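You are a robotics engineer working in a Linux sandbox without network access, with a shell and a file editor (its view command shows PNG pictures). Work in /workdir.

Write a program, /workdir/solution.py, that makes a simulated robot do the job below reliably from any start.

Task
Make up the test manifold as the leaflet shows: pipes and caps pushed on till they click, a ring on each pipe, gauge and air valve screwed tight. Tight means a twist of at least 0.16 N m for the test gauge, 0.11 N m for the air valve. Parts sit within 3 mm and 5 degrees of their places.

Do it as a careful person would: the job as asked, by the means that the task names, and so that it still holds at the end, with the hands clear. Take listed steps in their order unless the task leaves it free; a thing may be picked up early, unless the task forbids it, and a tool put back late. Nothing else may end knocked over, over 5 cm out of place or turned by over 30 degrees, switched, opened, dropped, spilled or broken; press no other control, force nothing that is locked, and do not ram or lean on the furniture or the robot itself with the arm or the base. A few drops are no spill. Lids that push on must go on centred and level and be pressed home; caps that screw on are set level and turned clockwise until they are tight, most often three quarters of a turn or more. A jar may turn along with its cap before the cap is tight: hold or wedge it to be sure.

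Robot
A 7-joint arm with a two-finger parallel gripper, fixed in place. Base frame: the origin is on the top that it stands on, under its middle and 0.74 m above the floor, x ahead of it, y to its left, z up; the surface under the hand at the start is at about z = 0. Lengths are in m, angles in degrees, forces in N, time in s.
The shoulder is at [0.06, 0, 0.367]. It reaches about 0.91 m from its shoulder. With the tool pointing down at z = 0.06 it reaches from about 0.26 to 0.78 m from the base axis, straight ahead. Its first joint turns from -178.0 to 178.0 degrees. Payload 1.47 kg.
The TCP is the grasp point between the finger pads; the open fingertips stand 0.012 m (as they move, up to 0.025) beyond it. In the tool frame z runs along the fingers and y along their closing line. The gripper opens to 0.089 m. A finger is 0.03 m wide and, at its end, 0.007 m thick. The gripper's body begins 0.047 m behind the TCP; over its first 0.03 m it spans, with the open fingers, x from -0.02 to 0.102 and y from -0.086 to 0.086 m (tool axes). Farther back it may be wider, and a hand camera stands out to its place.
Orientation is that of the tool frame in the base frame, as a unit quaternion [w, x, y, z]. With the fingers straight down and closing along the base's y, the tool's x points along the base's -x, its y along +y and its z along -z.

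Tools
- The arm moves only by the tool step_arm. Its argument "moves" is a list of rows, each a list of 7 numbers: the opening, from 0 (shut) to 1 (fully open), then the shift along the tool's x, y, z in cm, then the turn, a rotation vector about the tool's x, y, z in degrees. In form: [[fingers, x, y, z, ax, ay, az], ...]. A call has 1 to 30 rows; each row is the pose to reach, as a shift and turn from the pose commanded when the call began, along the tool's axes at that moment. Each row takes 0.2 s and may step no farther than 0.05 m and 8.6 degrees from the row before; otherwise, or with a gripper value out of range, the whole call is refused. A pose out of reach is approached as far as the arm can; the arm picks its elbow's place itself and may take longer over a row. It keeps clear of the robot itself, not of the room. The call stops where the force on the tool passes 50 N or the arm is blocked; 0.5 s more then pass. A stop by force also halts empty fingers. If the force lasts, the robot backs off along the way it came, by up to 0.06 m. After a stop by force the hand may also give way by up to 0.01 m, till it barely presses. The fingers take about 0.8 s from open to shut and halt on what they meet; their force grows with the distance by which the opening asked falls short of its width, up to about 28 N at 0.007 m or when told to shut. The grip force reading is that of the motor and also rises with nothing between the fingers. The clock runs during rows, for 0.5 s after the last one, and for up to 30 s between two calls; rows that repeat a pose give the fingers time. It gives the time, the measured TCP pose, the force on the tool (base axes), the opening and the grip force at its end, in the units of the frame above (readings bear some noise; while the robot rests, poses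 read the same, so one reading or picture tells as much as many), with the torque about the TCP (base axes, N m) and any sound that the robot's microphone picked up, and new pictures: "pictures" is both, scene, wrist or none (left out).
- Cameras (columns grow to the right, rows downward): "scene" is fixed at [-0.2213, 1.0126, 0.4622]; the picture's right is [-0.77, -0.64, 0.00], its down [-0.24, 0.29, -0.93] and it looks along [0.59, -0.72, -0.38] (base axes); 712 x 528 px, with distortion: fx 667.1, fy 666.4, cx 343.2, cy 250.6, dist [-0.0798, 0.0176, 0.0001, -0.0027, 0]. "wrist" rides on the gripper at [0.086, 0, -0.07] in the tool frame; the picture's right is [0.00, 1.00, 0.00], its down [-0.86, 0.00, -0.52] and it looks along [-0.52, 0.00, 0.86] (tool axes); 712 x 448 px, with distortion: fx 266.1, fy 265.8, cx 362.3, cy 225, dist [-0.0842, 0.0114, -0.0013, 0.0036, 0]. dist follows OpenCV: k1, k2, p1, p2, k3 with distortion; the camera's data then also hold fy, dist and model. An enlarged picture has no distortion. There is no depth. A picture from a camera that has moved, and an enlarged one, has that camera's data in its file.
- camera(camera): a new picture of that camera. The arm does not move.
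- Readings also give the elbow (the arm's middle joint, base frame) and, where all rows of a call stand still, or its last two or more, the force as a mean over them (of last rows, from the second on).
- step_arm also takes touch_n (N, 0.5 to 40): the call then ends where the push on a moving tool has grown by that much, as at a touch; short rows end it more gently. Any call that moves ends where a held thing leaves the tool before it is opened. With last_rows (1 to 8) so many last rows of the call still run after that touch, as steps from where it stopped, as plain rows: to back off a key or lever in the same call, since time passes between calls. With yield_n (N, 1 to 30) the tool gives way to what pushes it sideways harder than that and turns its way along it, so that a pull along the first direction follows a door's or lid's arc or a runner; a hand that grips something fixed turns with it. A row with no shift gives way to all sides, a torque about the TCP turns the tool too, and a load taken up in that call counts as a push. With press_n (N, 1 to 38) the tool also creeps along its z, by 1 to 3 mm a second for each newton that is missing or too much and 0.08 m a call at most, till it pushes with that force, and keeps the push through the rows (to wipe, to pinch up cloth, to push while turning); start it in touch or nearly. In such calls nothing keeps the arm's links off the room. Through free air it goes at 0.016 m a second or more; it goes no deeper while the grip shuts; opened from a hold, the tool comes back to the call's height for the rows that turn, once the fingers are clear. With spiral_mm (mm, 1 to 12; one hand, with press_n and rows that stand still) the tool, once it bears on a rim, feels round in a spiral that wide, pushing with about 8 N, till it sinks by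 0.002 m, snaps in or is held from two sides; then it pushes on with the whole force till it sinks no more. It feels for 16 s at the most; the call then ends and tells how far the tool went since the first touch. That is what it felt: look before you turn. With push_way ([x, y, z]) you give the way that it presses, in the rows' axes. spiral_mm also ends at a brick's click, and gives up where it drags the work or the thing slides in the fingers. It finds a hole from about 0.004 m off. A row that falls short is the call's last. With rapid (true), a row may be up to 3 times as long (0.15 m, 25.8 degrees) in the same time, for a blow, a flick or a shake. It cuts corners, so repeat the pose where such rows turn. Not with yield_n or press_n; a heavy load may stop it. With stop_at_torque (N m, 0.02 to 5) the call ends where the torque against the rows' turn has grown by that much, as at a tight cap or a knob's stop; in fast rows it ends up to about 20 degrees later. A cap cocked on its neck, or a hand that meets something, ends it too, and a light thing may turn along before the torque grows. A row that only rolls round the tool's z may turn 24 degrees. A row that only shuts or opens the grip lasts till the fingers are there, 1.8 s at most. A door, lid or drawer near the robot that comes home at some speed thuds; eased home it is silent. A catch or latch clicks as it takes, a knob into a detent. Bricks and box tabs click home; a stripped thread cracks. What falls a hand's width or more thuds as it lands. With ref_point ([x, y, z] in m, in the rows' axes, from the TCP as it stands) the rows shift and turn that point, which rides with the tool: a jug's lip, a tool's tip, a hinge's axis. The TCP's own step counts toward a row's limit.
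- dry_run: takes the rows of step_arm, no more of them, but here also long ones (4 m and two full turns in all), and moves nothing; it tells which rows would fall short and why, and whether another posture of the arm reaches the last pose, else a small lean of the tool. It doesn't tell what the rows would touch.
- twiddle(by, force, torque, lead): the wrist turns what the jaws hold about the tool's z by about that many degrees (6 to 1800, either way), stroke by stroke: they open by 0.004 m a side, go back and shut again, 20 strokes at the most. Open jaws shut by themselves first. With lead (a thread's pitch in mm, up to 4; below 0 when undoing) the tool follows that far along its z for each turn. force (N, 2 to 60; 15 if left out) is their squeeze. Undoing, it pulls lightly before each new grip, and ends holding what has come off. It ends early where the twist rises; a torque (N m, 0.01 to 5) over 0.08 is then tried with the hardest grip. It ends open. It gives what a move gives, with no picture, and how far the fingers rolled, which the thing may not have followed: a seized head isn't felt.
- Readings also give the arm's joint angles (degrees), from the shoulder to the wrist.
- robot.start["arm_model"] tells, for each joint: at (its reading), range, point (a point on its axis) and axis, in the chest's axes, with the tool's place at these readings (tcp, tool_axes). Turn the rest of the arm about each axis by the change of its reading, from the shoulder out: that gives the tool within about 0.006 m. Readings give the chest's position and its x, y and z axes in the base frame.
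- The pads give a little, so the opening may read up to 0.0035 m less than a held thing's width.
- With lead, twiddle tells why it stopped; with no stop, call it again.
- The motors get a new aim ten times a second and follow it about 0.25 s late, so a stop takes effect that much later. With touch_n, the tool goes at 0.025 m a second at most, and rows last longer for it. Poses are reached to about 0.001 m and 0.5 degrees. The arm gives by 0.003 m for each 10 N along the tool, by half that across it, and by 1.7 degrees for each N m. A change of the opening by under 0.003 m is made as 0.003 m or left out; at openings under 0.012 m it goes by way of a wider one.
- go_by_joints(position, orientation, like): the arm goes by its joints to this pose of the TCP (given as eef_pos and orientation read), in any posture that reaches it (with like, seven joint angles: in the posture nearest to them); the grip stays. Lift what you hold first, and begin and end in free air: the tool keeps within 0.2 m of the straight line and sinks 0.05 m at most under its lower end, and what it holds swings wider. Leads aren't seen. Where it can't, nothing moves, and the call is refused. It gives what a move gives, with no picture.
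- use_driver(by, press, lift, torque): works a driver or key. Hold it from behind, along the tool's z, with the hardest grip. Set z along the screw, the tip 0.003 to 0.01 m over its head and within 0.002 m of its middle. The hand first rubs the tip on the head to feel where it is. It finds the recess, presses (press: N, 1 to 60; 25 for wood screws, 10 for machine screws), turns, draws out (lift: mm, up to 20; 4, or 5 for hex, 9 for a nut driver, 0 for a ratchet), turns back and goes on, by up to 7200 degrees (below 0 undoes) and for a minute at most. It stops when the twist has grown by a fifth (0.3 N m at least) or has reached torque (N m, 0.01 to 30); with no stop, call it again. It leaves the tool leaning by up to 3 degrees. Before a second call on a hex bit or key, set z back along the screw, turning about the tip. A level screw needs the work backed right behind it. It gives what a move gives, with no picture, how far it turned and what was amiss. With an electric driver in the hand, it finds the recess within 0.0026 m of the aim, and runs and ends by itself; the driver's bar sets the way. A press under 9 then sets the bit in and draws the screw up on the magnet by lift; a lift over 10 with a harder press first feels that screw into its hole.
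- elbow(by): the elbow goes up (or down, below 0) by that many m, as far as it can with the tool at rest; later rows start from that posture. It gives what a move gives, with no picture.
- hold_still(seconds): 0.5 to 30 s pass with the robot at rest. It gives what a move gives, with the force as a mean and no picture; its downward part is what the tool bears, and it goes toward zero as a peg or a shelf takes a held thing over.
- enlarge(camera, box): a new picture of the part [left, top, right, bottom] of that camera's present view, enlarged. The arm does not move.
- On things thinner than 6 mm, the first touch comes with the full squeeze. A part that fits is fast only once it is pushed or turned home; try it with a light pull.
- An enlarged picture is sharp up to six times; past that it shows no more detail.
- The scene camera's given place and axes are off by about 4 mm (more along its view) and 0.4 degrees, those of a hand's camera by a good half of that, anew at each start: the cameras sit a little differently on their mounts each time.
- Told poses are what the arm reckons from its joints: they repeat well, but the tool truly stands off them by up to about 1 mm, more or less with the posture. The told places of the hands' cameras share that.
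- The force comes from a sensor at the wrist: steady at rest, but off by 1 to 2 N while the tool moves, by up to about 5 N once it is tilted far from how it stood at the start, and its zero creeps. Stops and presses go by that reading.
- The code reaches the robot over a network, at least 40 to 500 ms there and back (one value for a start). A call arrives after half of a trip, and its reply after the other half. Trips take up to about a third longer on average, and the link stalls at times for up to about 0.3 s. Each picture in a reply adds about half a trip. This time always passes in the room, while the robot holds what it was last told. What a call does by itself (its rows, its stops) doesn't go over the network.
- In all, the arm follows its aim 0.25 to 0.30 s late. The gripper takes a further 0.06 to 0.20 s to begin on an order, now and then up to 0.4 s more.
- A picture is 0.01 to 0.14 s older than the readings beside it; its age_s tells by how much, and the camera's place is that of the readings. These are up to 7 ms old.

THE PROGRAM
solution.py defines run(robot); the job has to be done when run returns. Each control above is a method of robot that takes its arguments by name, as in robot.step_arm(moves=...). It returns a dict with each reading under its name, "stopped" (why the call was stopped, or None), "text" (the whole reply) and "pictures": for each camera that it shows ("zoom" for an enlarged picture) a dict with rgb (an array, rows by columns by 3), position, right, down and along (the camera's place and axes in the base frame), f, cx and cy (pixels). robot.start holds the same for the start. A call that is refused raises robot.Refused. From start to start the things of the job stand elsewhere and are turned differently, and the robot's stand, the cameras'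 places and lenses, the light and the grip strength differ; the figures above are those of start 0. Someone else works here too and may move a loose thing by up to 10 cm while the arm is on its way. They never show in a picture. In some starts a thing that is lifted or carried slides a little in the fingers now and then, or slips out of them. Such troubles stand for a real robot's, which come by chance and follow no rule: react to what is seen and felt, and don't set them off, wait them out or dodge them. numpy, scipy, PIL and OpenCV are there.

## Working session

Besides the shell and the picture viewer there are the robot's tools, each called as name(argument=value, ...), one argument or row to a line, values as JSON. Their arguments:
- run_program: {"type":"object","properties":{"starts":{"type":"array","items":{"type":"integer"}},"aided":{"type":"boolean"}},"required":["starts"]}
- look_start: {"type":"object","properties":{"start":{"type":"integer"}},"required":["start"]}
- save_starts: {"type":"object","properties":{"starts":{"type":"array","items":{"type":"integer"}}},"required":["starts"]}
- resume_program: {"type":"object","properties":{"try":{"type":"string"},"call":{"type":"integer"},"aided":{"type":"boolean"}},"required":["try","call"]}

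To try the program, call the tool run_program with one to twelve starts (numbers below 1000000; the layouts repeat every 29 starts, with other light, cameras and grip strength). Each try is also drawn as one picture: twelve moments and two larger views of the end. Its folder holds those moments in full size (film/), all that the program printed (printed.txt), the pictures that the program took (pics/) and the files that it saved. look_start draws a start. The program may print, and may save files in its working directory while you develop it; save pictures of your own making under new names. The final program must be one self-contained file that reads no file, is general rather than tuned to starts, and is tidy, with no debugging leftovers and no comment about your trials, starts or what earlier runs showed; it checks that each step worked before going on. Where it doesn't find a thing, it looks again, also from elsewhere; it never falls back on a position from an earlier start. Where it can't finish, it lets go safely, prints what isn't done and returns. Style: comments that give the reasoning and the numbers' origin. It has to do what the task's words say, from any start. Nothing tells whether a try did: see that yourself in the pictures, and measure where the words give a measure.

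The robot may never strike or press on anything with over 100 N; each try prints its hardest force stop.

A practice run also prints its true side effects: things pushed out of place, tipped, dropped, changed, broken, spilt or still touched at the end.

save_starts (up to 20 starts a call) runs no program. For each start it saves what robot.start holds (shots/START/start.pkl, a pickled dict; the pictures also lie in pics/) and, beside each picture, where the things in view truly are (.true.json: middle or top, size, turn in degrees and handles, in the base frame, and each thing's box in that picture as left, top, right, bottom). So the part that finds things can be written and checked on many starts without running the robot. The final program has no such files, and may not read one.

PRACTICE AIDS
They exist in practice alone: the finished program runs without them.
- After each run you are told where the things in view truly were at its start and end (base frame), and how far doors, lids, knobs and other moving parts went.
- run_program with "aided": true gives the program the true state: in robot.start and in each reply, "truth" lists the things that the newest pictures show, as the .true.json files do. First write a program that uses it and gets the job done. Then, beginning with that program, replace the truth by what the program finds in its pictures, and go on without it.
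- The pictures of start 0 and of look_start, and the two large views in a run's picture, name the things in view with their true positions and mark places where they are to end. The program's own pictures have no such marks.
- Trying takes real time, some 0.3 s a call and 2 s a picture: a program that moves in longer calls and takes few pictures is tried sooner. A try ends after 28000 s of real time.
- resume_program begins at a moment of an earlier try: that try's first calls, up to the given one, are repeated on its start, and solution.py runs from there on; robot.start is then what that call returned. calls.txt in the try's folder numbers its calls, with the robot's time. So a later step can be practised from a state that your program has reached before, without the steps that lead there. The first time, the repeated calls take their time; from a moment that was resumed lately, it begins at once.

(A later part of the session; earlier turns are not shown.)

run_program(
  starts=[152,153,154,155,156,157,158,159,160,161,162,163],
  aided=false,
)

```text
start 152: the program ran to its end; ended at 1287 s after 673 calls; force stops 0; side effects: none; picture: runs/048_start152/film.png
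truly, at the start (base frame, m): black crimp ring middle [0.421, 0.443, 0.004], turned -47.0 degrees; black crimp ring middle [0.369, 0.694, 0.004], turned 28.0 degrees; black crimp ring middle [0.092, 0.559, 0.004], turned 2.0 degrees; black crimp ring middle [0.114, 0.459, 0.004], turned 90.0 degrees; blue pipe stub middle [0.236, 0.599, 0.061], turned -103.0 degrees; blue pipe stub middle [0.283, 0.537, 0.061], turned -103.0 degrees; red pipe stub middle [0.225, 0.551, 0.061], turned -103.0 degrees; red pipe stub middle [0.294, 0.586, 0.061], turned -103.0 degrees; push-fit cap middle [0.176, 0.028, 0.014], turned -56.0 degrees; push-fit cap middle [0.345, -0.069, 0.014], turned 15.0 degrees; push-fit cap middle [0.186, 0.267, 0.014], turned -9.0 degrees; push-fit cap middle [0.451, 0.045, 0.014], turned 35.0 degrees; test gauge middle [0.327, 0.094, 0.039], turned -89.0 degrees; air valve middle [0.295, -0.034, 0.009], turned 167.0 degrees; gauge block middle [0.37, 0.04, 0.01], turned -90.0 degrees; leaflet middle [0.576, 0.331, 0.133], turned -89.0 degrees
truly, at the end (base frame, m): black crimp ring middle [0.26, 0.34, 0.086], turned 138.0 degrees; black crimp ring middle [0.34, 0.295, 0.086], turned -13.0 degrees; black crimp ring middle [0.26, 0.25, 0.086], turned -57.0 degrees; black crimp ring middle [0.34, 0.205, 0.086], turned 140.0 degrees; blue pipe stub middle [0.26, 0.34, 0.125], turned 90.0 degrees; blue pipe stub middle [0.26, 0.25, 0.125], turned 90.0 degrees; red pipe stub middle [0.34, 0.295, 0.125], turned 91.0 degrees; red pipe stub middle [0.34, 0.205, 0.125], turned 90.0 degrees; push-fit cap middle [0.34, 0.295, 0.159], turned -139.0 degrees; push-fit cap middle [0.26, 0.25, 0.159], turned -75.0 degrees; push-fit cap middle [0.34, 0.205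, 0.159], turned -99.0 degrees; push-fit cap middle [0.26, 0.34, 0.159], turned -55.0 degrees; test gauge middle [0.34, 0.385, 0.097], turned -91.0 degrees; air valve middle [0.26, 0.43, 0.083], turned 157.0 degrees; manifold board middle [0.3, 0.32, 0.041], turned -90.0 degrees; leaflet middle [0.576, 0.331, 0.133], turned -89.0 degrees
The manifold is made up.

start 153: the program ran to its end; ended at 1439 s after 639 calls; force stops 0; side effects: none; picture: runs/048_start153/film.png
truly, at the start (base frame, m): black crimp ring middle [0.747, 0.254, 0.004], turned 82.0 degrees; black crimp ring middle [0.48, 0.207, 0.004], turned 46.0 degrees; black crimp ring middle [0.544, -0.043, 0.004], turned 170.0 degrees; black crimp ring middle [0.593, 0.261, 0.004], turned -50.0 degrees; blue pipe stub middle [0.642, 0.222, 0.061], turned -143.0 degrees; blue pipe stub middle [0.639, 0.144, 0.061], turned -143.0 degrees; red pipe stub middle [0.602, 0.191, 0.061], turned -143.0 degrees; red pipe stub middle [0.678, 0.174, 0.061], turned -143.0 degrees; push-fit cap middle [0.312, 0.177, 0.014], turned 177.0 degrees; push-fit cap middle [0.253, -0.088, 0.014], turned 66.0 degrees; push-fit cap middle [0.455, -0.162, 0.014], turned 54.0 degrees; push-fit cap middle [0.177, -0.108, 0.014], turned -34.0 degrees; test gauge middle [0.147, -0.232, 0.012], turned -17.0 degrees; air valve middle [0.498, -0.122, 0.009], turned -27.0 degrees; gauge block middle [0.29, -0.233, 0.01], turned -135.0 degrees; leaflet middle [0.645, -0.195, 0.133], turned -136.0 degrees
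truly, at the end (base frame, m): black crimp ring middle [0.45, -0.031, 0.086], turned -132.0 degrees; black crimp ring middle [0.425, 0.056, 0.086], turned 15.0 degrees; black crimp ring middle [0.386, -0.095, 0.086], turned -107.0 degrees; black crimp ring middle [0.361, -0.006, 0.086], turned 77.0 degrees; blue pipe stub middle [0.425, 0.057, 0.125], turned 45.0 degrees; blue pipe stub middle [0.361, -0.007, 0.125], turned 45.0 degrees; red pipe stub middle [0.45, -0.032, 0.125], turned 45.0 degrees; red pipe stub middle [0.386, -0.095, 0.125], turned 46.0 degrees; push-fit cap middle [0.45, -0.032, 0.159], turned 42.0 degrees; push-fit cap middle [0.386, -0.095, 0.159], turned -71.0 degrees; push-fit cap middle [0.425, 0.057, 0.159], turned -80.0 degrees; push-fit cap middle [0.362, -0.007, 0.16], turned -79.0 degrees; test gauge middle [0.513, 0.032, 0.097], turned -133.0 degrees; air valve middle [0.489, 0.12, 0.083], turned -13.0 degrees; manifold board middle [0.439, 0.014, 0.041], turned -135.0 degrees; leaflet middle [0.645, -0.195, 0.133], turned -136.0 degrees
The manifold is made up.

start 154: the program ran to its end; ended at 1400 s after 717 calls; force stops 0; side effects: none; picture: runs/048_start154/film.png
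truly, at the start (base frame, m): black crimp ring middle [0.448, 0.151, 0.004], turned 111.0 degrees; black crimp ring middle [0.343, -0.019, 0.004], turned -97.0 degrees; black crimp ring middle [0.286, 0.192, 0.004], turned -28.0 degrees; blue pipe stub middle [0.322, 0.108, 0.061], turned -82.0 degrees; blue pipe stub middle [0.388, 0.066, 0.061], turned -82.0 degrees; red pipe stub middle [0.329, 0.058, 0.061], turned -82.0 degrees; red pipe stub middle [0.381, 0.116, 0.061], turned -82.0 degrees; push-fit cap middle [0.494, -0.314, 0.014], turned 2.0 degrees; push-fit cap middle [0.266, -0.455, 0.014], turned 169.0 degrees; push-fit cap middle [0.239, -0.188, 0.014], turned -96.0 degrees; push-fit cap middle [0.296, -0.51, 0.014], turned 35.0 degrees; test gauge middle [0.606, -0.47, 0.012], turned 132.0 degrees; air valve middle [0.53, -0.591, 0.009], turned 47.0 degrees; leaflet middle [0.635, -0.192, 0.133], turned -91.0 degrees; manifold board middle [0.35, -0.23, 0.041], turned -90.0 degrees; peg block middle [0.355, 0.087, 0.017], turned -82.0 degrees
truly, at the end (base frame, m): black crimp ring middle [0.389, -0.254, 0.086], turned 150.0 degrees; black crimp ring middle [0.39, -0.344, 0.086], turned 40.0 degrees; black crimp ring middle [0.309, -0.21, 0.086], turned 158.0 degrees; black crimp ring middle [0.309, -0.3, 0.086], turned 139.0 degrees; blue pipe stub middle [0.309, -0.21, 0.125], turned 90.0 degrees; blue pipe stub middle [0.31, -0.3, 0.125], turned 166.0 degrees; red pipe stub middle [0.389, -0.254, 0.125], turned 91.0 degrees; red pipe stub middle [0.39, -0.344, 0.125], turned -165.0 degrees; push-fit cap middle [0.389, -0.254, 0.159], turned -88.0 degrees; push-fit cap middle [0.39, -0.344, 0.159], turned 125.0 degrees; push-fit cap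 middle [0.309, -0.21, 0.159], turned 177.0 degrees; push-fit cap middle [0.31, -0.3, 0.159], turned 6.0 degrees; test gauge middle [0.388, -0.164, 0.097], turned -89.0 degrees; air valve middle [0.308, -0.12, 0.083], turned 170.0 degrees; manifold board middle [0.349, -0.23, 0.041], turned -89.0 degrees; gauge block middle [0.42, -0.51, 0.01], turned -90.0 degrees
The manifold is made up.

start 155: the program ran to its end; ended at 1425 s after 736 calls; force stops 0; side effects: none; picture: runs/048_start155/film.png
truly, at the start (base frame, m): black crimp ring middle [0.225, 0.462, 0.004], turned 74.0 degrees; black crimp ring middle [0.237, 0.395, 0.004], turned -143.0 degrees; black crimp ring middle [0.154, 0.391, 0.004], turned 42.0 degrees; black crimp ring middle [0.196, 0.625, 0.004], turned -5.0 degrees; blue pipe stub middle [0.376, 0.592, 0.061], turned -94.0 degrees; blue pipe stub middle [0.432, 0.538, 0.061], turned -94.0 degrees; red pipe stub middle [0.372, 0.542, 0.061], turned -94.0 degrees; red pipe stub middle [0.435, 0.588, 0.061], turned -94.0 degrees; push-fit cap middle [0.228, 0.214, 0.014], turned -132.0 degrees; push-fit cap middle [0.502, 0.228, 0.014], turned -172.0 degrees; push-fit cap middle [0.24, 0.343, 0.014], turned -79.0 degrees; test gauge middle [0.304, 0.061, 0.012], turned -52.0 degrees; air valve middle [0.479, 0.299, 0.009], turned -170.0 degrees
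truly, at the end (base frame, m): black crimp ring middle [0.39, 0.205, 0.086], turned -46.0 degrees; black crimp ring middle [0.389, 0.295, 0.086], turned -149.0 degrees; black crimp ring middle [0.309, 0.34, 0.086], turned -89.0 degrees; black crimp ring middle [0.309, 0.249, 0.086], turned 17.0 degrees; blue pipe stub middle [0.309, 0.339, 0.125], turned 90.0 degrees; blue pipe stub middle [0.31, 0.249, 0.125], turned 91.0 degrees; red pipe stub middle [0.389, 0.295, 0.125], turned 90.0 degrees; red pipe stub middle [0.39, 0.205, 0.125], turned 90.0 degrees; push-fit cap middle [0.39, 0.205, 0.159], turned 138.0 degrees; push-fit cap middle [0.309, 0.339, 0.159], turned 99.0 degrees; push-fit cap middle [0.31, 0.249, 0.159], turned -168.0 degrees; push-fit cap middle [0.389, 0.295, 0.159], turned 88.0 degrees; test gauge middle [0.389, 0.385, 0.097], turned -89.0 degrees; air valve middle [0.309, 0.429, 0.083], turned 168.0 degrees; manifold board middle [0.349, 0.32, 0.041], turned -90.0 degrees; leaflet middle [0.638, 0.325, 0.133], turned -88.0 degrees
ring: the ring does not go on
The manifold is made up.

start 156: the program ran to its end; ended at 1626 s after 680 calls; force stops 0; side effects: none; picture: runs/048_start156/film.png
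truly, at the start (base frame, m): black crimp ring middle [0.468, 0.198, 0.004], turned 172.0 degrees; black crimp ring middle [0.375, 0.071, 0.004], turned -60.0 degrees; black crimp ring middle [0.417, 0.149, 0.004], turned 68.0 degrees; black crimp ring middle [0.59, 0.247, 0.004], turned 163.0 degrees; blue pipe stub middle [0.645, 0.173, 0.061], turned -104.0 degrees; blue pipe stub middle [0.691, 0.11, 0.061], turned -104.0 degrees; red pipe stub middle [0.633, 0.125, 0.061], turned -104.0 degrees; red pipe stub middle [0.703, 0.159, 0.061], turned -104.0 degrees; push-fit cap middle [0.517, -0.169, 0.014], turned -157.0 degrees; push-fit cap middle [0.467, -0.186, 0.014], turned -27.0 degrees; push-fit cap middle [0.285, -0.193, 0.014], turned -130.0 degrees; push-fit cap middle [0.096, -0.174, 0.014], turned 160.0 degrees; test gauge middle [0.175, -0.352, 0.012], turned -48.0 degrees; air valve middle [0.423, -0.246, 0.009], turned 104.0 degrees; manifold board middle [0.438, -0.057, 0.041], turned -135.0 degrees; peg block middle [0.668, 0.142, 0.017], turned -104.0 degrees
truly, at the end (base frame, m): black crimp ring middle [0.425, -0.014, 0.086], turned 74.0 degrees; black crimp ring middle [0.361, -0.077, 0.086], turned -148.0 degrees; black crimp ring middle [0.449, -0.102, 0.086], turned -5.0 degrees; black crimp ring middle [0.386, -0.166, 0.086], turned -177.0 degrees; blue pipe stub middle [0.425, -0.014, 0.125], turned 45.0 degrees; blue pipe stub middle [0.361, -0.078, 0.125], turned 45.0 degrees; red pipe stub middle [0.449, -0.102, 0.125], turned 46.0 degrees; red pipe stub middle [0.386, -0.166, 0.125], turned 45.0 degrees; push-fit cap middle [0.425, -0.014, 0.159], turned 67.0 degrees; push-fit cap middle [0.361, -0.078, 0.159], turned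 -163.0 degrees; push-fit cap middle [0.386, -0.166, 0.159], turned 94.0 degrees; push-fit cap middle [0.449, -0.102, 0.159], turned 25.0 degrees; test gauge middle [0.513, -0.039, 0.097], turned -134.0 degrees; air valve middle [0.488, 0.05, 0.083], turned -27.0 degrees; manifold board middle [0.439, -0.056, 0.041], turned -135.0 degrees; leaflet middle [0.627, -0.283, 0.133], turned -134.0 degrees
air valve: the fingers did not close on the air valve
The manifold is made up.

start 157: the program ran to its end; ended at 1593 s after 724 calls; force stops 0; side effects: none; picture: runs/048_start157/film.png
truly, at the start (base frame, m): black crimp ring middle [0.193, 0.213, 0.004], turned 38.0 degrees; black crimp ring middle [0.386, 0.218, 0.004], turned -150.0 degrees; black crimp ring middle [0.575, 0.239, 0.004], turned 127.0 degrees; black crimp ring middle [0.178, 0.288, 0.004], turned 22.0 degrees; blue pipe stub middle [0.165, 0.459, 0.061], turned 10.0 degrees; blue pipe stub middle [0.203, 0.527, 0.061], turned 10.0 degrees; red pipe stub middle [0.214, 0.468, 0.061], turned 10.0 degrees; red pipe stub middle [0.154, 0.518, 0.061], turned 10.0 degrees; push-fit cap middle [0.433, 0.207, 0.014], turned 15.0 degrees; push-fit cap middle [0.369, 0.127, 0.014], turned -23.0 degrees; push-fit cap middle [0.55, 0.156, 0.014], turned -177.0 degrees; push-fit cap middle [0.764, 0.318, 0.014], turned 121.0 degrees; test gauge middle [0.682, 0.225, 0.012], turned -174.0 degrees; air valve middle [0.833, 0.226, 0.009], turned -111.0 degrees; manifold board middle [0.43, 0.35, 0.041], turned 0.0 degrees; peg block middle [0.184, 0.493, 0.017], turned 10.0 degrees
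truly, at the end (base frame, m): black crimp ring middle [0.499, 0.31, 0.086], turned -179.0 degrees; black crimp ring middle [0.454, 0.389, 0.086], turned 150.0 degrees; black crimp ring middle [0.544, 0.39, 0.086], turned 153.0 degrees; black crimp ring middle [0.409, 0.309, 0.086], turned 62.0 degrees; blue pipe stub middle [0.499, 0.309, 0.125], turned 1.0 degrees; blue pipe stub middle [0.409, 0.309, 0.125], turned 0.0 degrees; red pipe stub middle [0.544, 0.39, 0.125], turned 0.0 degrees; red pipe stub middle [0.454, 0.389, 0.125], turned 1.0 degrees; push-fit cap middle [0.544, 0.39, 0.159], turned 15.0 degrees; push-fit cap middle [0.454, 0.389, 0.159], turned -27.0 degrees; push-fit cap middle [0.409, 0.309, 0.159], turned -178.0 degrees; push-fit cap middle [0.499, 0.309, 0.159], turned 118.0 degrees; test gauge middle [0.364, 0.389, 0.097], turned 0.0 degrees; air valve middle [0.319, 0.308, 0.083], turned 108.0 degrees; manifold board middle [0.429, 0.349, 0.041], turned 0.0 degrees; leaflet middle [0.538, 0.615, 0.133], turned -7.0 degrees
cap: the part slipped out of the fingers
The manifold is made up.

start 158: the program ran to its end; ended at 1567 s after 721 calls; force stops 0; side effects: none; picture: runs/048_start158/film.png
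truly, at the start (base frame, m): black crimp ring middle [0.106, 0.368, 0.004], turned -10.0 degrees; black crimp ring middle [0.24, 0.454, 0.004], turned 46.0 degrees; black crimp ring middle [0.23, 0.514, 0.004], turned 169.0 degrees; black crimp ring middle [0.489, 0.66, 0.004], turned -6.0 degrees; blue pipe stub middle [0.387, 0.535, 0.061], turned -74.0 degrees; blue pipe stub middle [0.458, 0.504, 0.061], turned -74.0 degrees; red pipe stub middle [0.4, 0.487, 0.061], turned -74.0 degrees; red pipe stub middle [0.444, 0.552, 0.061], turned -74.0 degrees; push-fit cap middle [0.238, 0.09, 0.014], turned -155.0 degrees; push-fit cap middle [0.27, 0.03, 0.014], turned 58.0 degrees; push-fit cap middle [0.23, 0.184, 0.014], turned 136.0 degrees; push-fit cap middle [0.259, -0.065, 0.014], turned 102.0 degrees; test gauge middle [0.32, -0.194, 0.012], turned -175.0 degrees; air valve middle [0.473, 0.184, 0.009], turned 42.0 degrees
truly, at the end (base frame, m): black crimp ring middle [0.39, 0.155, 0.086], turned 165.0 degrees; black crimp ring middle [0.31, 0.29, 0.086], turned 179.0 degrees; black crimp ring middle [0.31, 0.2, 0.086], turned 43.0 degrees; black crimp ring middle [0.39, 0.245, 0.086], turned 136.0 degrees; blue pipe stub middle [0.31, 0.29, 0.125], turned 89.0 degrees; blue pipe stub middle [0.31, 0.2, 0.125], turned 90.0 degrees; red pipe stub middle [0.39, 0.245, 0.125], turned 90.0 degrees; red pipe stub middle [0.39, 0.155, 0.125], turned 89.0 degrees; push-fit cap middle [0.31, 0.2, 0.159], turned 130.0 degrees; push-fit cap middle [0.31, 0.29, 0.159], turned -31.0 degrees; push-fit cap middle [0.39, 0.245, 0.159], turned 46.0 degrees; push-fit cap middle [0.39, 0.155, 0.159], turned 42.0 degrees; test gauge middle [0.39, 0.335, 0.097],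 turned -89.0 degrees; air valve middle [0.31, 0.38, 0.083], turned 1.0 degrees; manifold board middle [0.35, 0.27, 0.041], turned -90.0 degrees; leaflet middle [0.624, 0.312, 0.133], turned -93.0 degrees
test gauge: the fingers did not close on the test gauge
The manifold is made up.

start 159: the program ran to its end; ended at 1747 s after 829 calls; force stops 0; side effects: none; picture: runs/048_start159/film.png
truly, at the start (base frame, m): black crimp ring middle [0.264, 0.192, 0.004], turned 132.0 degrees; black crimp ring middle [0.352, 0.133, 0.004], turned -77.0 degrees; black crimp ring middle [0.537, -0.138, 0.004], turned -66.0 degrees; black crimp ring middle [0.365, 0.058, 0.004], turned 135.0 degrees; blue pipe stub middle [0.512, 0.123, 0.061], turned -115.0 degrees; blue pipe stub middle [0.545, 0.052, 0.061], turned -115.0 degrees; red pipe stub middle [0.491, 0.078, 0.061], turned -115.0 degrees; red pipe stub middle [0.566, 0.098, 0.061], turned -115.0 degrees; push-fit cap middle [0.431, -0.248, 0.014], turned -144.0 degrees; push-fit cap middle [0.209, -0.121, 0.014], turned -158.0 degrees; push-fit cap middle [0.085, -0.152, 0.014], turned 71.0 degrees; push-fit cap middle [0.178, -0.24, 0.014], turned -49.0 degrees; test gauge middle [0.275, 0.006, 0.012], turned -68.0 degrees; air valve middle [0.364, -0.339, 0.009], turned -109.0 degrees; manifold board middle [0.368, -0.127, 0.041], turned -135.0 degrees; leaflet middle [0.588, -0.313, 0.133], turned -134.0 degrees
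truly, at the end (base frame, m): black crimp ring middle [0.379, -0.173, 0.086], turned 144.0 degrees; black crimp ring middle [0.29, -0.149, 0.086], turned -107.0 degrees; black crimp ring middle [0.354, -0.085, 0.086], turned 13.0 degrees; black crimp ring middle [0.315, -0.237, 0.086], turned -1.0 degrees; blue pipe stub middle [0.354, -0.085, 0.125], turned 45.0 degrees; blue pipe stub middle [0.291, -0.148, 0.125], turned 105.0 degrees; red pipe stub middle [0.379, -0.173, 0.125], turned 45.0 degrees; red pipe stub middle [0.315, -0.237, 0.125], turned 44.0 degrees; push-fit cap middle [0.291, -0.148, 0.159], turned 140.0 degrees; push-fit cap middle [0.354, -0.085, 0.159], turned 82.0 degrees; push-fit cap middle [0.379, -0.174, 0.16], turned -3.0 degrees; push-fit cap middle [0.315, -0.237, 0.159], turned 175.0 degrees; test gauge middle [0.443, -0.11, 0.097], turned -133.0 degrees; air valve middle [0.418, -0.021, 0.083], turned 7.0 degrees; manifold board middle [0.369, -0.127, 0.041], turned -135.0 degrees; leaflet middle [0.588, -0.313, 0.133], turned -134.0 degrees
test gauge: no test gauge is found that the hand can take
test gauge: the test gauge is not where it was
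ring: the ring does not go on
The manifold is made up.

start 160: the program ran to its end; ended at 1326 s after 672 calls; force stops 0; side effects: none; picture: runs/048_start160/film.png
truly, at the start (base frame, m): black crimp ring middle [0.426, 0.449, 0.004], turned 138.0 degrees; black crimp ring middle [0.226, 0.391, 0.004], turned 25.0 degrees; black crimp ring middle [0.372, 0.457, 0.004], turned -78.0 degrees; black crimp ring middle [0.459, 0.329, 0.004], turned 152.0 degrees; blue pipe stub middle [0.33, 0.379, 0.061], turned -120.0 degrees; blue pipe stub middle [0.357, 0.306, 0.061], turned -120.0 degrees; red pipe stub middle [0.305, 0.336, 0.061], turned -120.0 degrees; red pipe stub middle [0.382, 0.349, 0.061], turned -120.0 degrees; push-fit cap middle [0.282, -0.217, 0.014], turned -1.0 degrees; push-fit cap middle [0.209, -0.198, 0.014], turned -38.0 degrees; push-fit cap middle [0.338, -0.201, 0.014], turned 52.0 degrees; push-fit cap middle [0.206, -0.25, 0.014], turned -73.0 degrees; test gauge middle [0.404, -0.351, 0.012], turned 92.0 degrees; air valve middle [0.524, -0.172, 0.009], turned -8.0 degrees; peg block middle [0.343, 0.343, 0.017], turned -120.0 degrees; manifold board middle [0.35, 0.07, 0.041], turned -90.0 degrees
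truly, at the end (base frame, m): black crimp ring middle [0.39, -0.044, 0.086], turned 131.0 degrees; black crimp ring middle [0.309, 0.091, 0.086], turned 14.0 degrees; black crimp ring middle [0.39, 0.046, 0.086], turned 138.0 degrees; black crimp ring middle [0.31, 0.001, 0.086], turned -147.0 degrees; blue pipe stub middle [0.309, 0.091, 0.125], turned -165.0 degrees; blue pipe stub middle [0.31, 0.001, 0.125], turned -150.0 degrees; red pipe stub middle [0.39, 0.046, 0.125], turned 91.0 degrees; red pipe stub middle [0.39, -0.044, 0.125], turned -180.0 degrees; push-fit cap middle [0.31, 0.001, 0.159], turned 134.0 degrees; push-fit cap middle [0.309, 0.091, 0.159], turned -83.0 degrees; push-fit cap middle [0.39, 0.046, 0.159], turned -38.0 degrees; push-fit cap middle [0.39, -0.044, 0.159], turned -164.0 degrees; test gauge middle [0.389, 0.136, 0.097], turned -90.0 degrees; air valve middle [0.309, 0.181, 0.083], turned 61.0 degrees; manifold board middle [0.35, 0.071, 0.041], turned -90.0 degrees; leaflet middle [0.623, 0.119, 0.133], turned -84.0 degrees
ring: the fingers did not close on the ring
The manifold is made up.

start 161: the program ran to its end; ended at 1646 s after 773 calls; force stops 0; side effects: none; picture: runs/048_start161/film.png
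truly, at the start (base frame, m): black crimp ring middle [0.223, 0.371, 0.004], turned 149.0 degrees; black crimp ring middle [0.139, 0.34, 0.004], turned -29.0 degrees; black crimp ring middle [0.306, 0.43, 0.004], turned 32.0 degrees; black crimp ring middle [0.495, 0.272, 0.004], turned -176.0 degrees; blue pipe stub middle [0.394, 0.514, 0.061], turned -111.0 degrees; blue pipe stub middle [0.432, 0.446, 0.061], turned -111.0 degrees; red pipe stub middle [0.376, 0.468, 0.061], turned -111.0 degrees; red pipe stub middle [0.45, 0.492, 0.061], turned -111.0 degrees; push-fit cap middle [0.154, 0.265, 0.014], turned -102.0 degrees; push-fit cap middle [0.236, 0.287, 0.014], turned -57.0 degrees; push-fit cap middle [0.467, 0.067, 0.014], turned 95.0 degrees; push-fit cap middle [0.424, -0.12, 0.014], turned -148.0 degrees; test gauge middle [0.296, -0.154, 0.039], turned 152.0 degrees; air valve middle [0.259, -0.06, 0.009], turned 19.0 degrees; leaflet middle [0.629, 0.17, 0.133], turned -90.0 degrees; manifold board middle [0.35, 0.17, 0.041], turned -90.0 degrees
truly, at the end (base frame, m): black crimp ring middle [0.39, 0.146, 0.086], turned -74.0 degrees; black crimp ring middle [0.39, 0.056, 0.086], turned 14.0 degrees; black crimp ring middle [0.31, 0.191, 0.086], turned 94.0 degrees; black crimp ring middle [0.31, 0.1, 0.086], turned 43.0 degrees; blue pipe stub middle [0.31, 0.191, 0.125], turned 90.0 degrees; blue pipe stub middle [0.31, 0.101, 0.125], turned -150.0 degrees; red pipe stub middle [0.39, 0.146, 0.125], turned 90.0 degrees; red pipe stub middle [0.39, 0.056, 0.125], turned 90.0 degrees; push-fit cap middle [0.31, 0.101, 0.159], turned 177.0 degrees; push-fit cap middle [0.31, 0.191, 0.159], turned -146.0 degrees; push-fit cap middle [0.39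, 0.056, 0.159], turned 6.0 degrees; push-fit cap middle [0.39, 0.146, 0.159], turned 121.0 degrees; test gauge middle [0.39, 0.236, 0.097], turned -89.0 degrees; air valve middle [0.31, 0.281, 0.083], turned -14.0 degrees; manifold board middle [0.35, 0.171, 0.041], turned -90.0 degrees; leaflet middle [0.629, 0.17, 0.133], turned -90.0 degrees
ring: the fingers did not close on the ring
ring: the ring does not go on
cap: the part slipped out of the fingers
The manifold is made up.

start 162: the program ran to its end; ended at 1325 s after 690 calls; force stops 0; side effects: none; picture: runs/048_start162/film.png
truly, at the start (base frame, m): black crimp ring middle [0.362, 0.343, 0.004], turned -178.0 degrees; black crimp ring middle [0.308, 0.051, 0.004], turned 169.0 degrees; black crimp ring middle [0.35, -0.238, 0.004], turned 131.0 degrees; black crimp ring middle [0.378, -0.074, 0.004], turned 42.0 degrees; blue pipe stub middle [0.327, 0.127, 0.061], turned -42.0 degrees; blue pipe stub middle [0.405, 0.139, 0.061], turned -42.0 degrees; red pipe stub middle [0.365, 0.094, 0.061], turned -42.0 degrees; red pipe stub middle [0.367, 0.172, 0.061], turned -42.0 degrees; push-fit cap middle [0.6, -0.375, 0.014], turned -157.0 degrees; push-fit cap middle [0.389, -0.21, 0.014], turned 176.0 degrees; push-fit cap middle [0.552, 0.128, 0.014], turned -58.0 degrees; push-fit cap middle [0.664, -0.234, 0.014], turned 158.0 degrees; test gauge middle [0.553, -0.325, 0.012], turned 142.0 degrees; air valve middle [0.738, -0.093, 0.009], turned 26.0 degrees; peg block middle [0.366, 0.133, 0.017], turned -42.0 degrees; manifold board middle [0.552, -0.057, 0.041], turned -45.0 degrees
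truly, at the end (base frame, m): black crimp ring middle [0.509, -0.071, 0.086], turned -166.0 degrees; black crimp ring middle [0.574, -0.135, 0.086], turned 16.0 degrees; black crimp ring middle [0.662, -0.11, 0.086], turned 149.0 degrees; black crimp ring middle [0.599, -0.047, 0.086], turned -75.0 degrees; blue pipe stub middle [0.51, -0.071, 0.125], turned 135.0 degrees; blue pipe stub middle [0.573, -0.135, 0.125], turned 135.0 degrees; red pipe stub middle [0.598, -0.046, 0.125], turned 135.0 degrees; red pipe stub middle [0.662, -0.11, 0.125], turned 135.0 degrees; push-fit cap middle [0.51, -0.071, 0.159], turned 158.0 degrees; push-fit cap middle [0.573, -0.135, 0.159], turned 131.0 degrees; push-fit cap middle [0.598, -0.046, 0.159], turned -103.0 degrees; push-fit cap middle [0.662, -0.11, 0.159], turned 113.0 degrees; test gauge middle [0.535, 0.017, 0.097], turned -45.0 degrees; air valve middle [0.446, -0.007, 0.083], turned -161.0 degrees; manifold board middle [0.552, -0.057, 0.041], turned -45.0 degrees; gauge block middle [0.799, -0.205, 0.01], turned -45.0 degrees
The manifold is made up.

start 163: the program ran to its end; ended at 1647 s after 851 calls; force stops 0; side effects: none; picture: runs/048_start163/film.png
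truly, at the start (base frame, m): black crimp ring middle [0.478, 0.533, 0.004], turned 101.0 degrees; black crimp ring middle [0.158, 0.232, 0.004], turned 165.0 degrees; black crimp ring middle [0.189, 0.608, 0.004], turned -107.0 degrees; black crimp ring middle [0.132, 0.371, 0.004], turned 88.0 degrees; blue pipe stub middle [0.334, 0.545, 0.061], turned -104.0 degrees; blue pipe stub middle [0.38, 0.482, 0.061], turned -104.0 degrees; red pipe stub middle [0.322, 0.497, 0.061], turned -104.0 degrees; red pipe stub middle [0.392, 0.531, 0.061], turned -104.0 degrees; push-fit cap middle [0.432, 0.258, 0.014], turned 34.0 degrees; push-fit cap middle [0.318, -0.159, 0.014], turned 129.0 degrees; push-fit cap middle [0.245, -0.061, 0.014], turned -97.0 degrees; push-fit cap middle [0.259, -0.18, 0.014], turned 127.0 degrees; test gauge middle [0.467, -0.037, 0.012], turned -32.0 degrees; air valve middle [0.392, -0.12, 0.009], turned 85.0 degrees; peg block middle [0.357, 0.514, 0.017], turned -104.0 degrees; manifold board middle [0.3, 0.22, 0.041], turned -90.0 degrees
truly, at the end (base frame, m): black crimp ring middle [0.26, 0.151, 0.086], turned -30.0 degrees; black crimp ring middle [0.26, 0.241, 0.086], turned -62.0 degrees; black crimp ring middle [0.34, 0.106, 0.086], turned -70.0 degrees; black crimp ring middle [0.34, 0.195, 0.086], turned -152.0 degrees; blue pipe stub middle [0.26, 0.24, 0.125], turned 89.0 degrees; blue pipe stub middle [0.26, 0.15, 0.125], turned 89.0 degrees; red pipe stub middle [0.34, 0.195, 0.125], turned 90.0 degrees; red pipe stub middle [0.34, 0.105, 0.125], turned 91.0 degrees; push-fit cap middle [0.26, 0.24, 0.159], turned -42.0 degrees; push-fit cap middle [0.26, 0.15, 0.159], turned -142.0 degrees; push-fit cap middle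 [0.34, 0.105, 0.159], turned -157.0 degrees; push-fit cap middle [0.34, 0.195, 0.159], turned 37.0 degrees; test gauge middle [0.34, 0.285, 0.097], turned -91.0 degrees; air valve middle [0.26, 0.33, 0.083], turned 64.0 degrees; manifold board middle [0.3, 0.22, 0.041], turned -90.0 degrees; leaflet middle [0.579, 0.233, 0.133], turned -91.0 degrees
test gauge: the fingers did not close on the test gauge
ring: the ring does not go on
ring: the ring does not go on
The manifold is made up.
```

```bash
cd /workdir && cmp solution.py tmp/solution_047.py && echo same && wc -l solution.py && python3 -m py_compile solution.py && echo compiles; grep -nE "open\(|pickle|truth|imwrite|\.save\(" solution.py | head; ls runs | grep '^048'
```

```text
same
2075 solution.py
compiles
048_start152
048_start153
048_start154
048_start155
048_start156
048_start157
048_start158
048_start159
048_start160
048_start161
048_start162
048_start163
```

View /workdir/runs/048_start159/film.png

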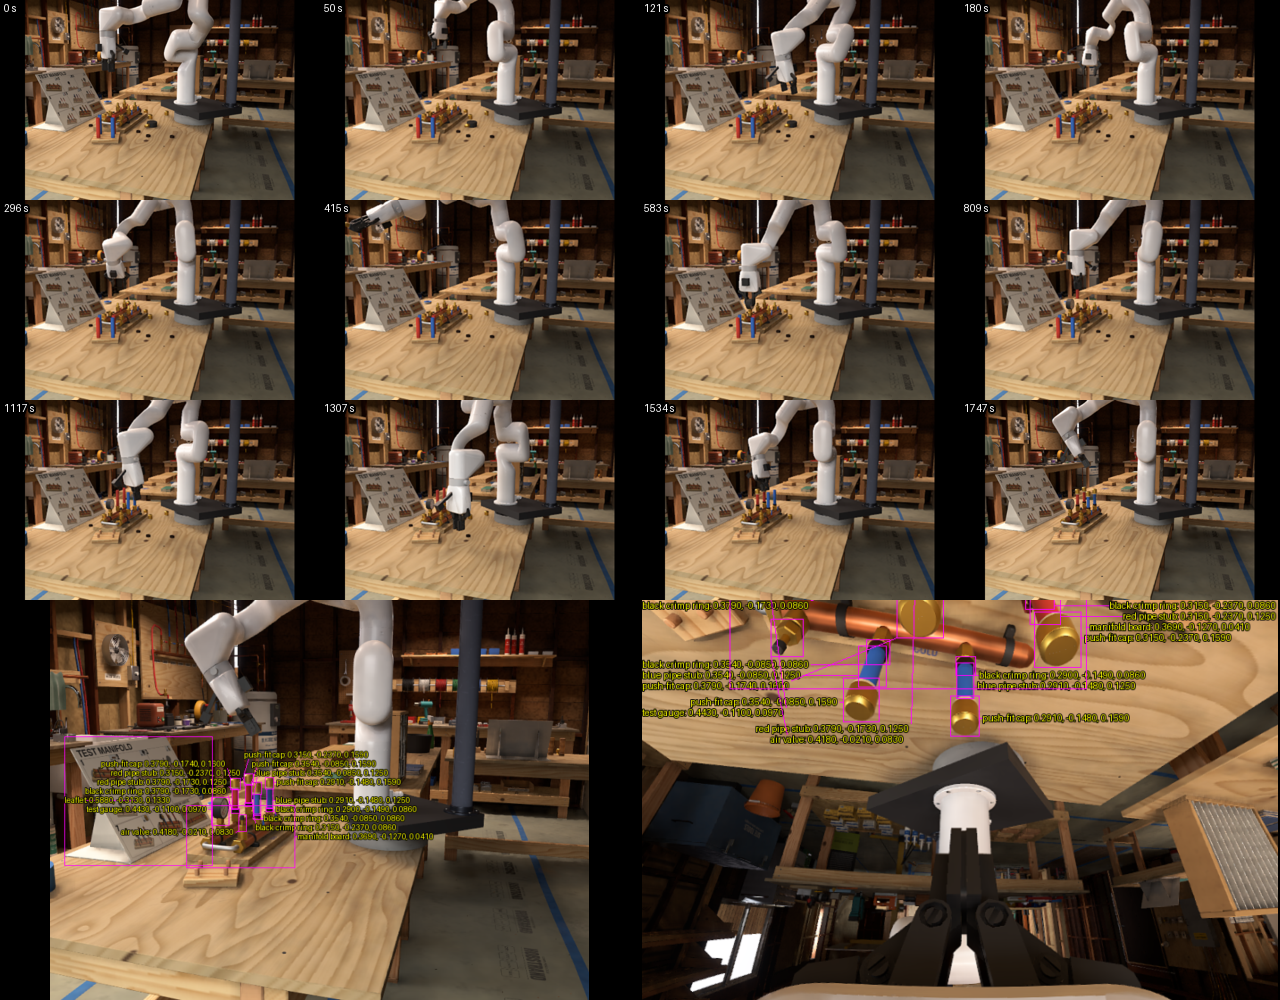

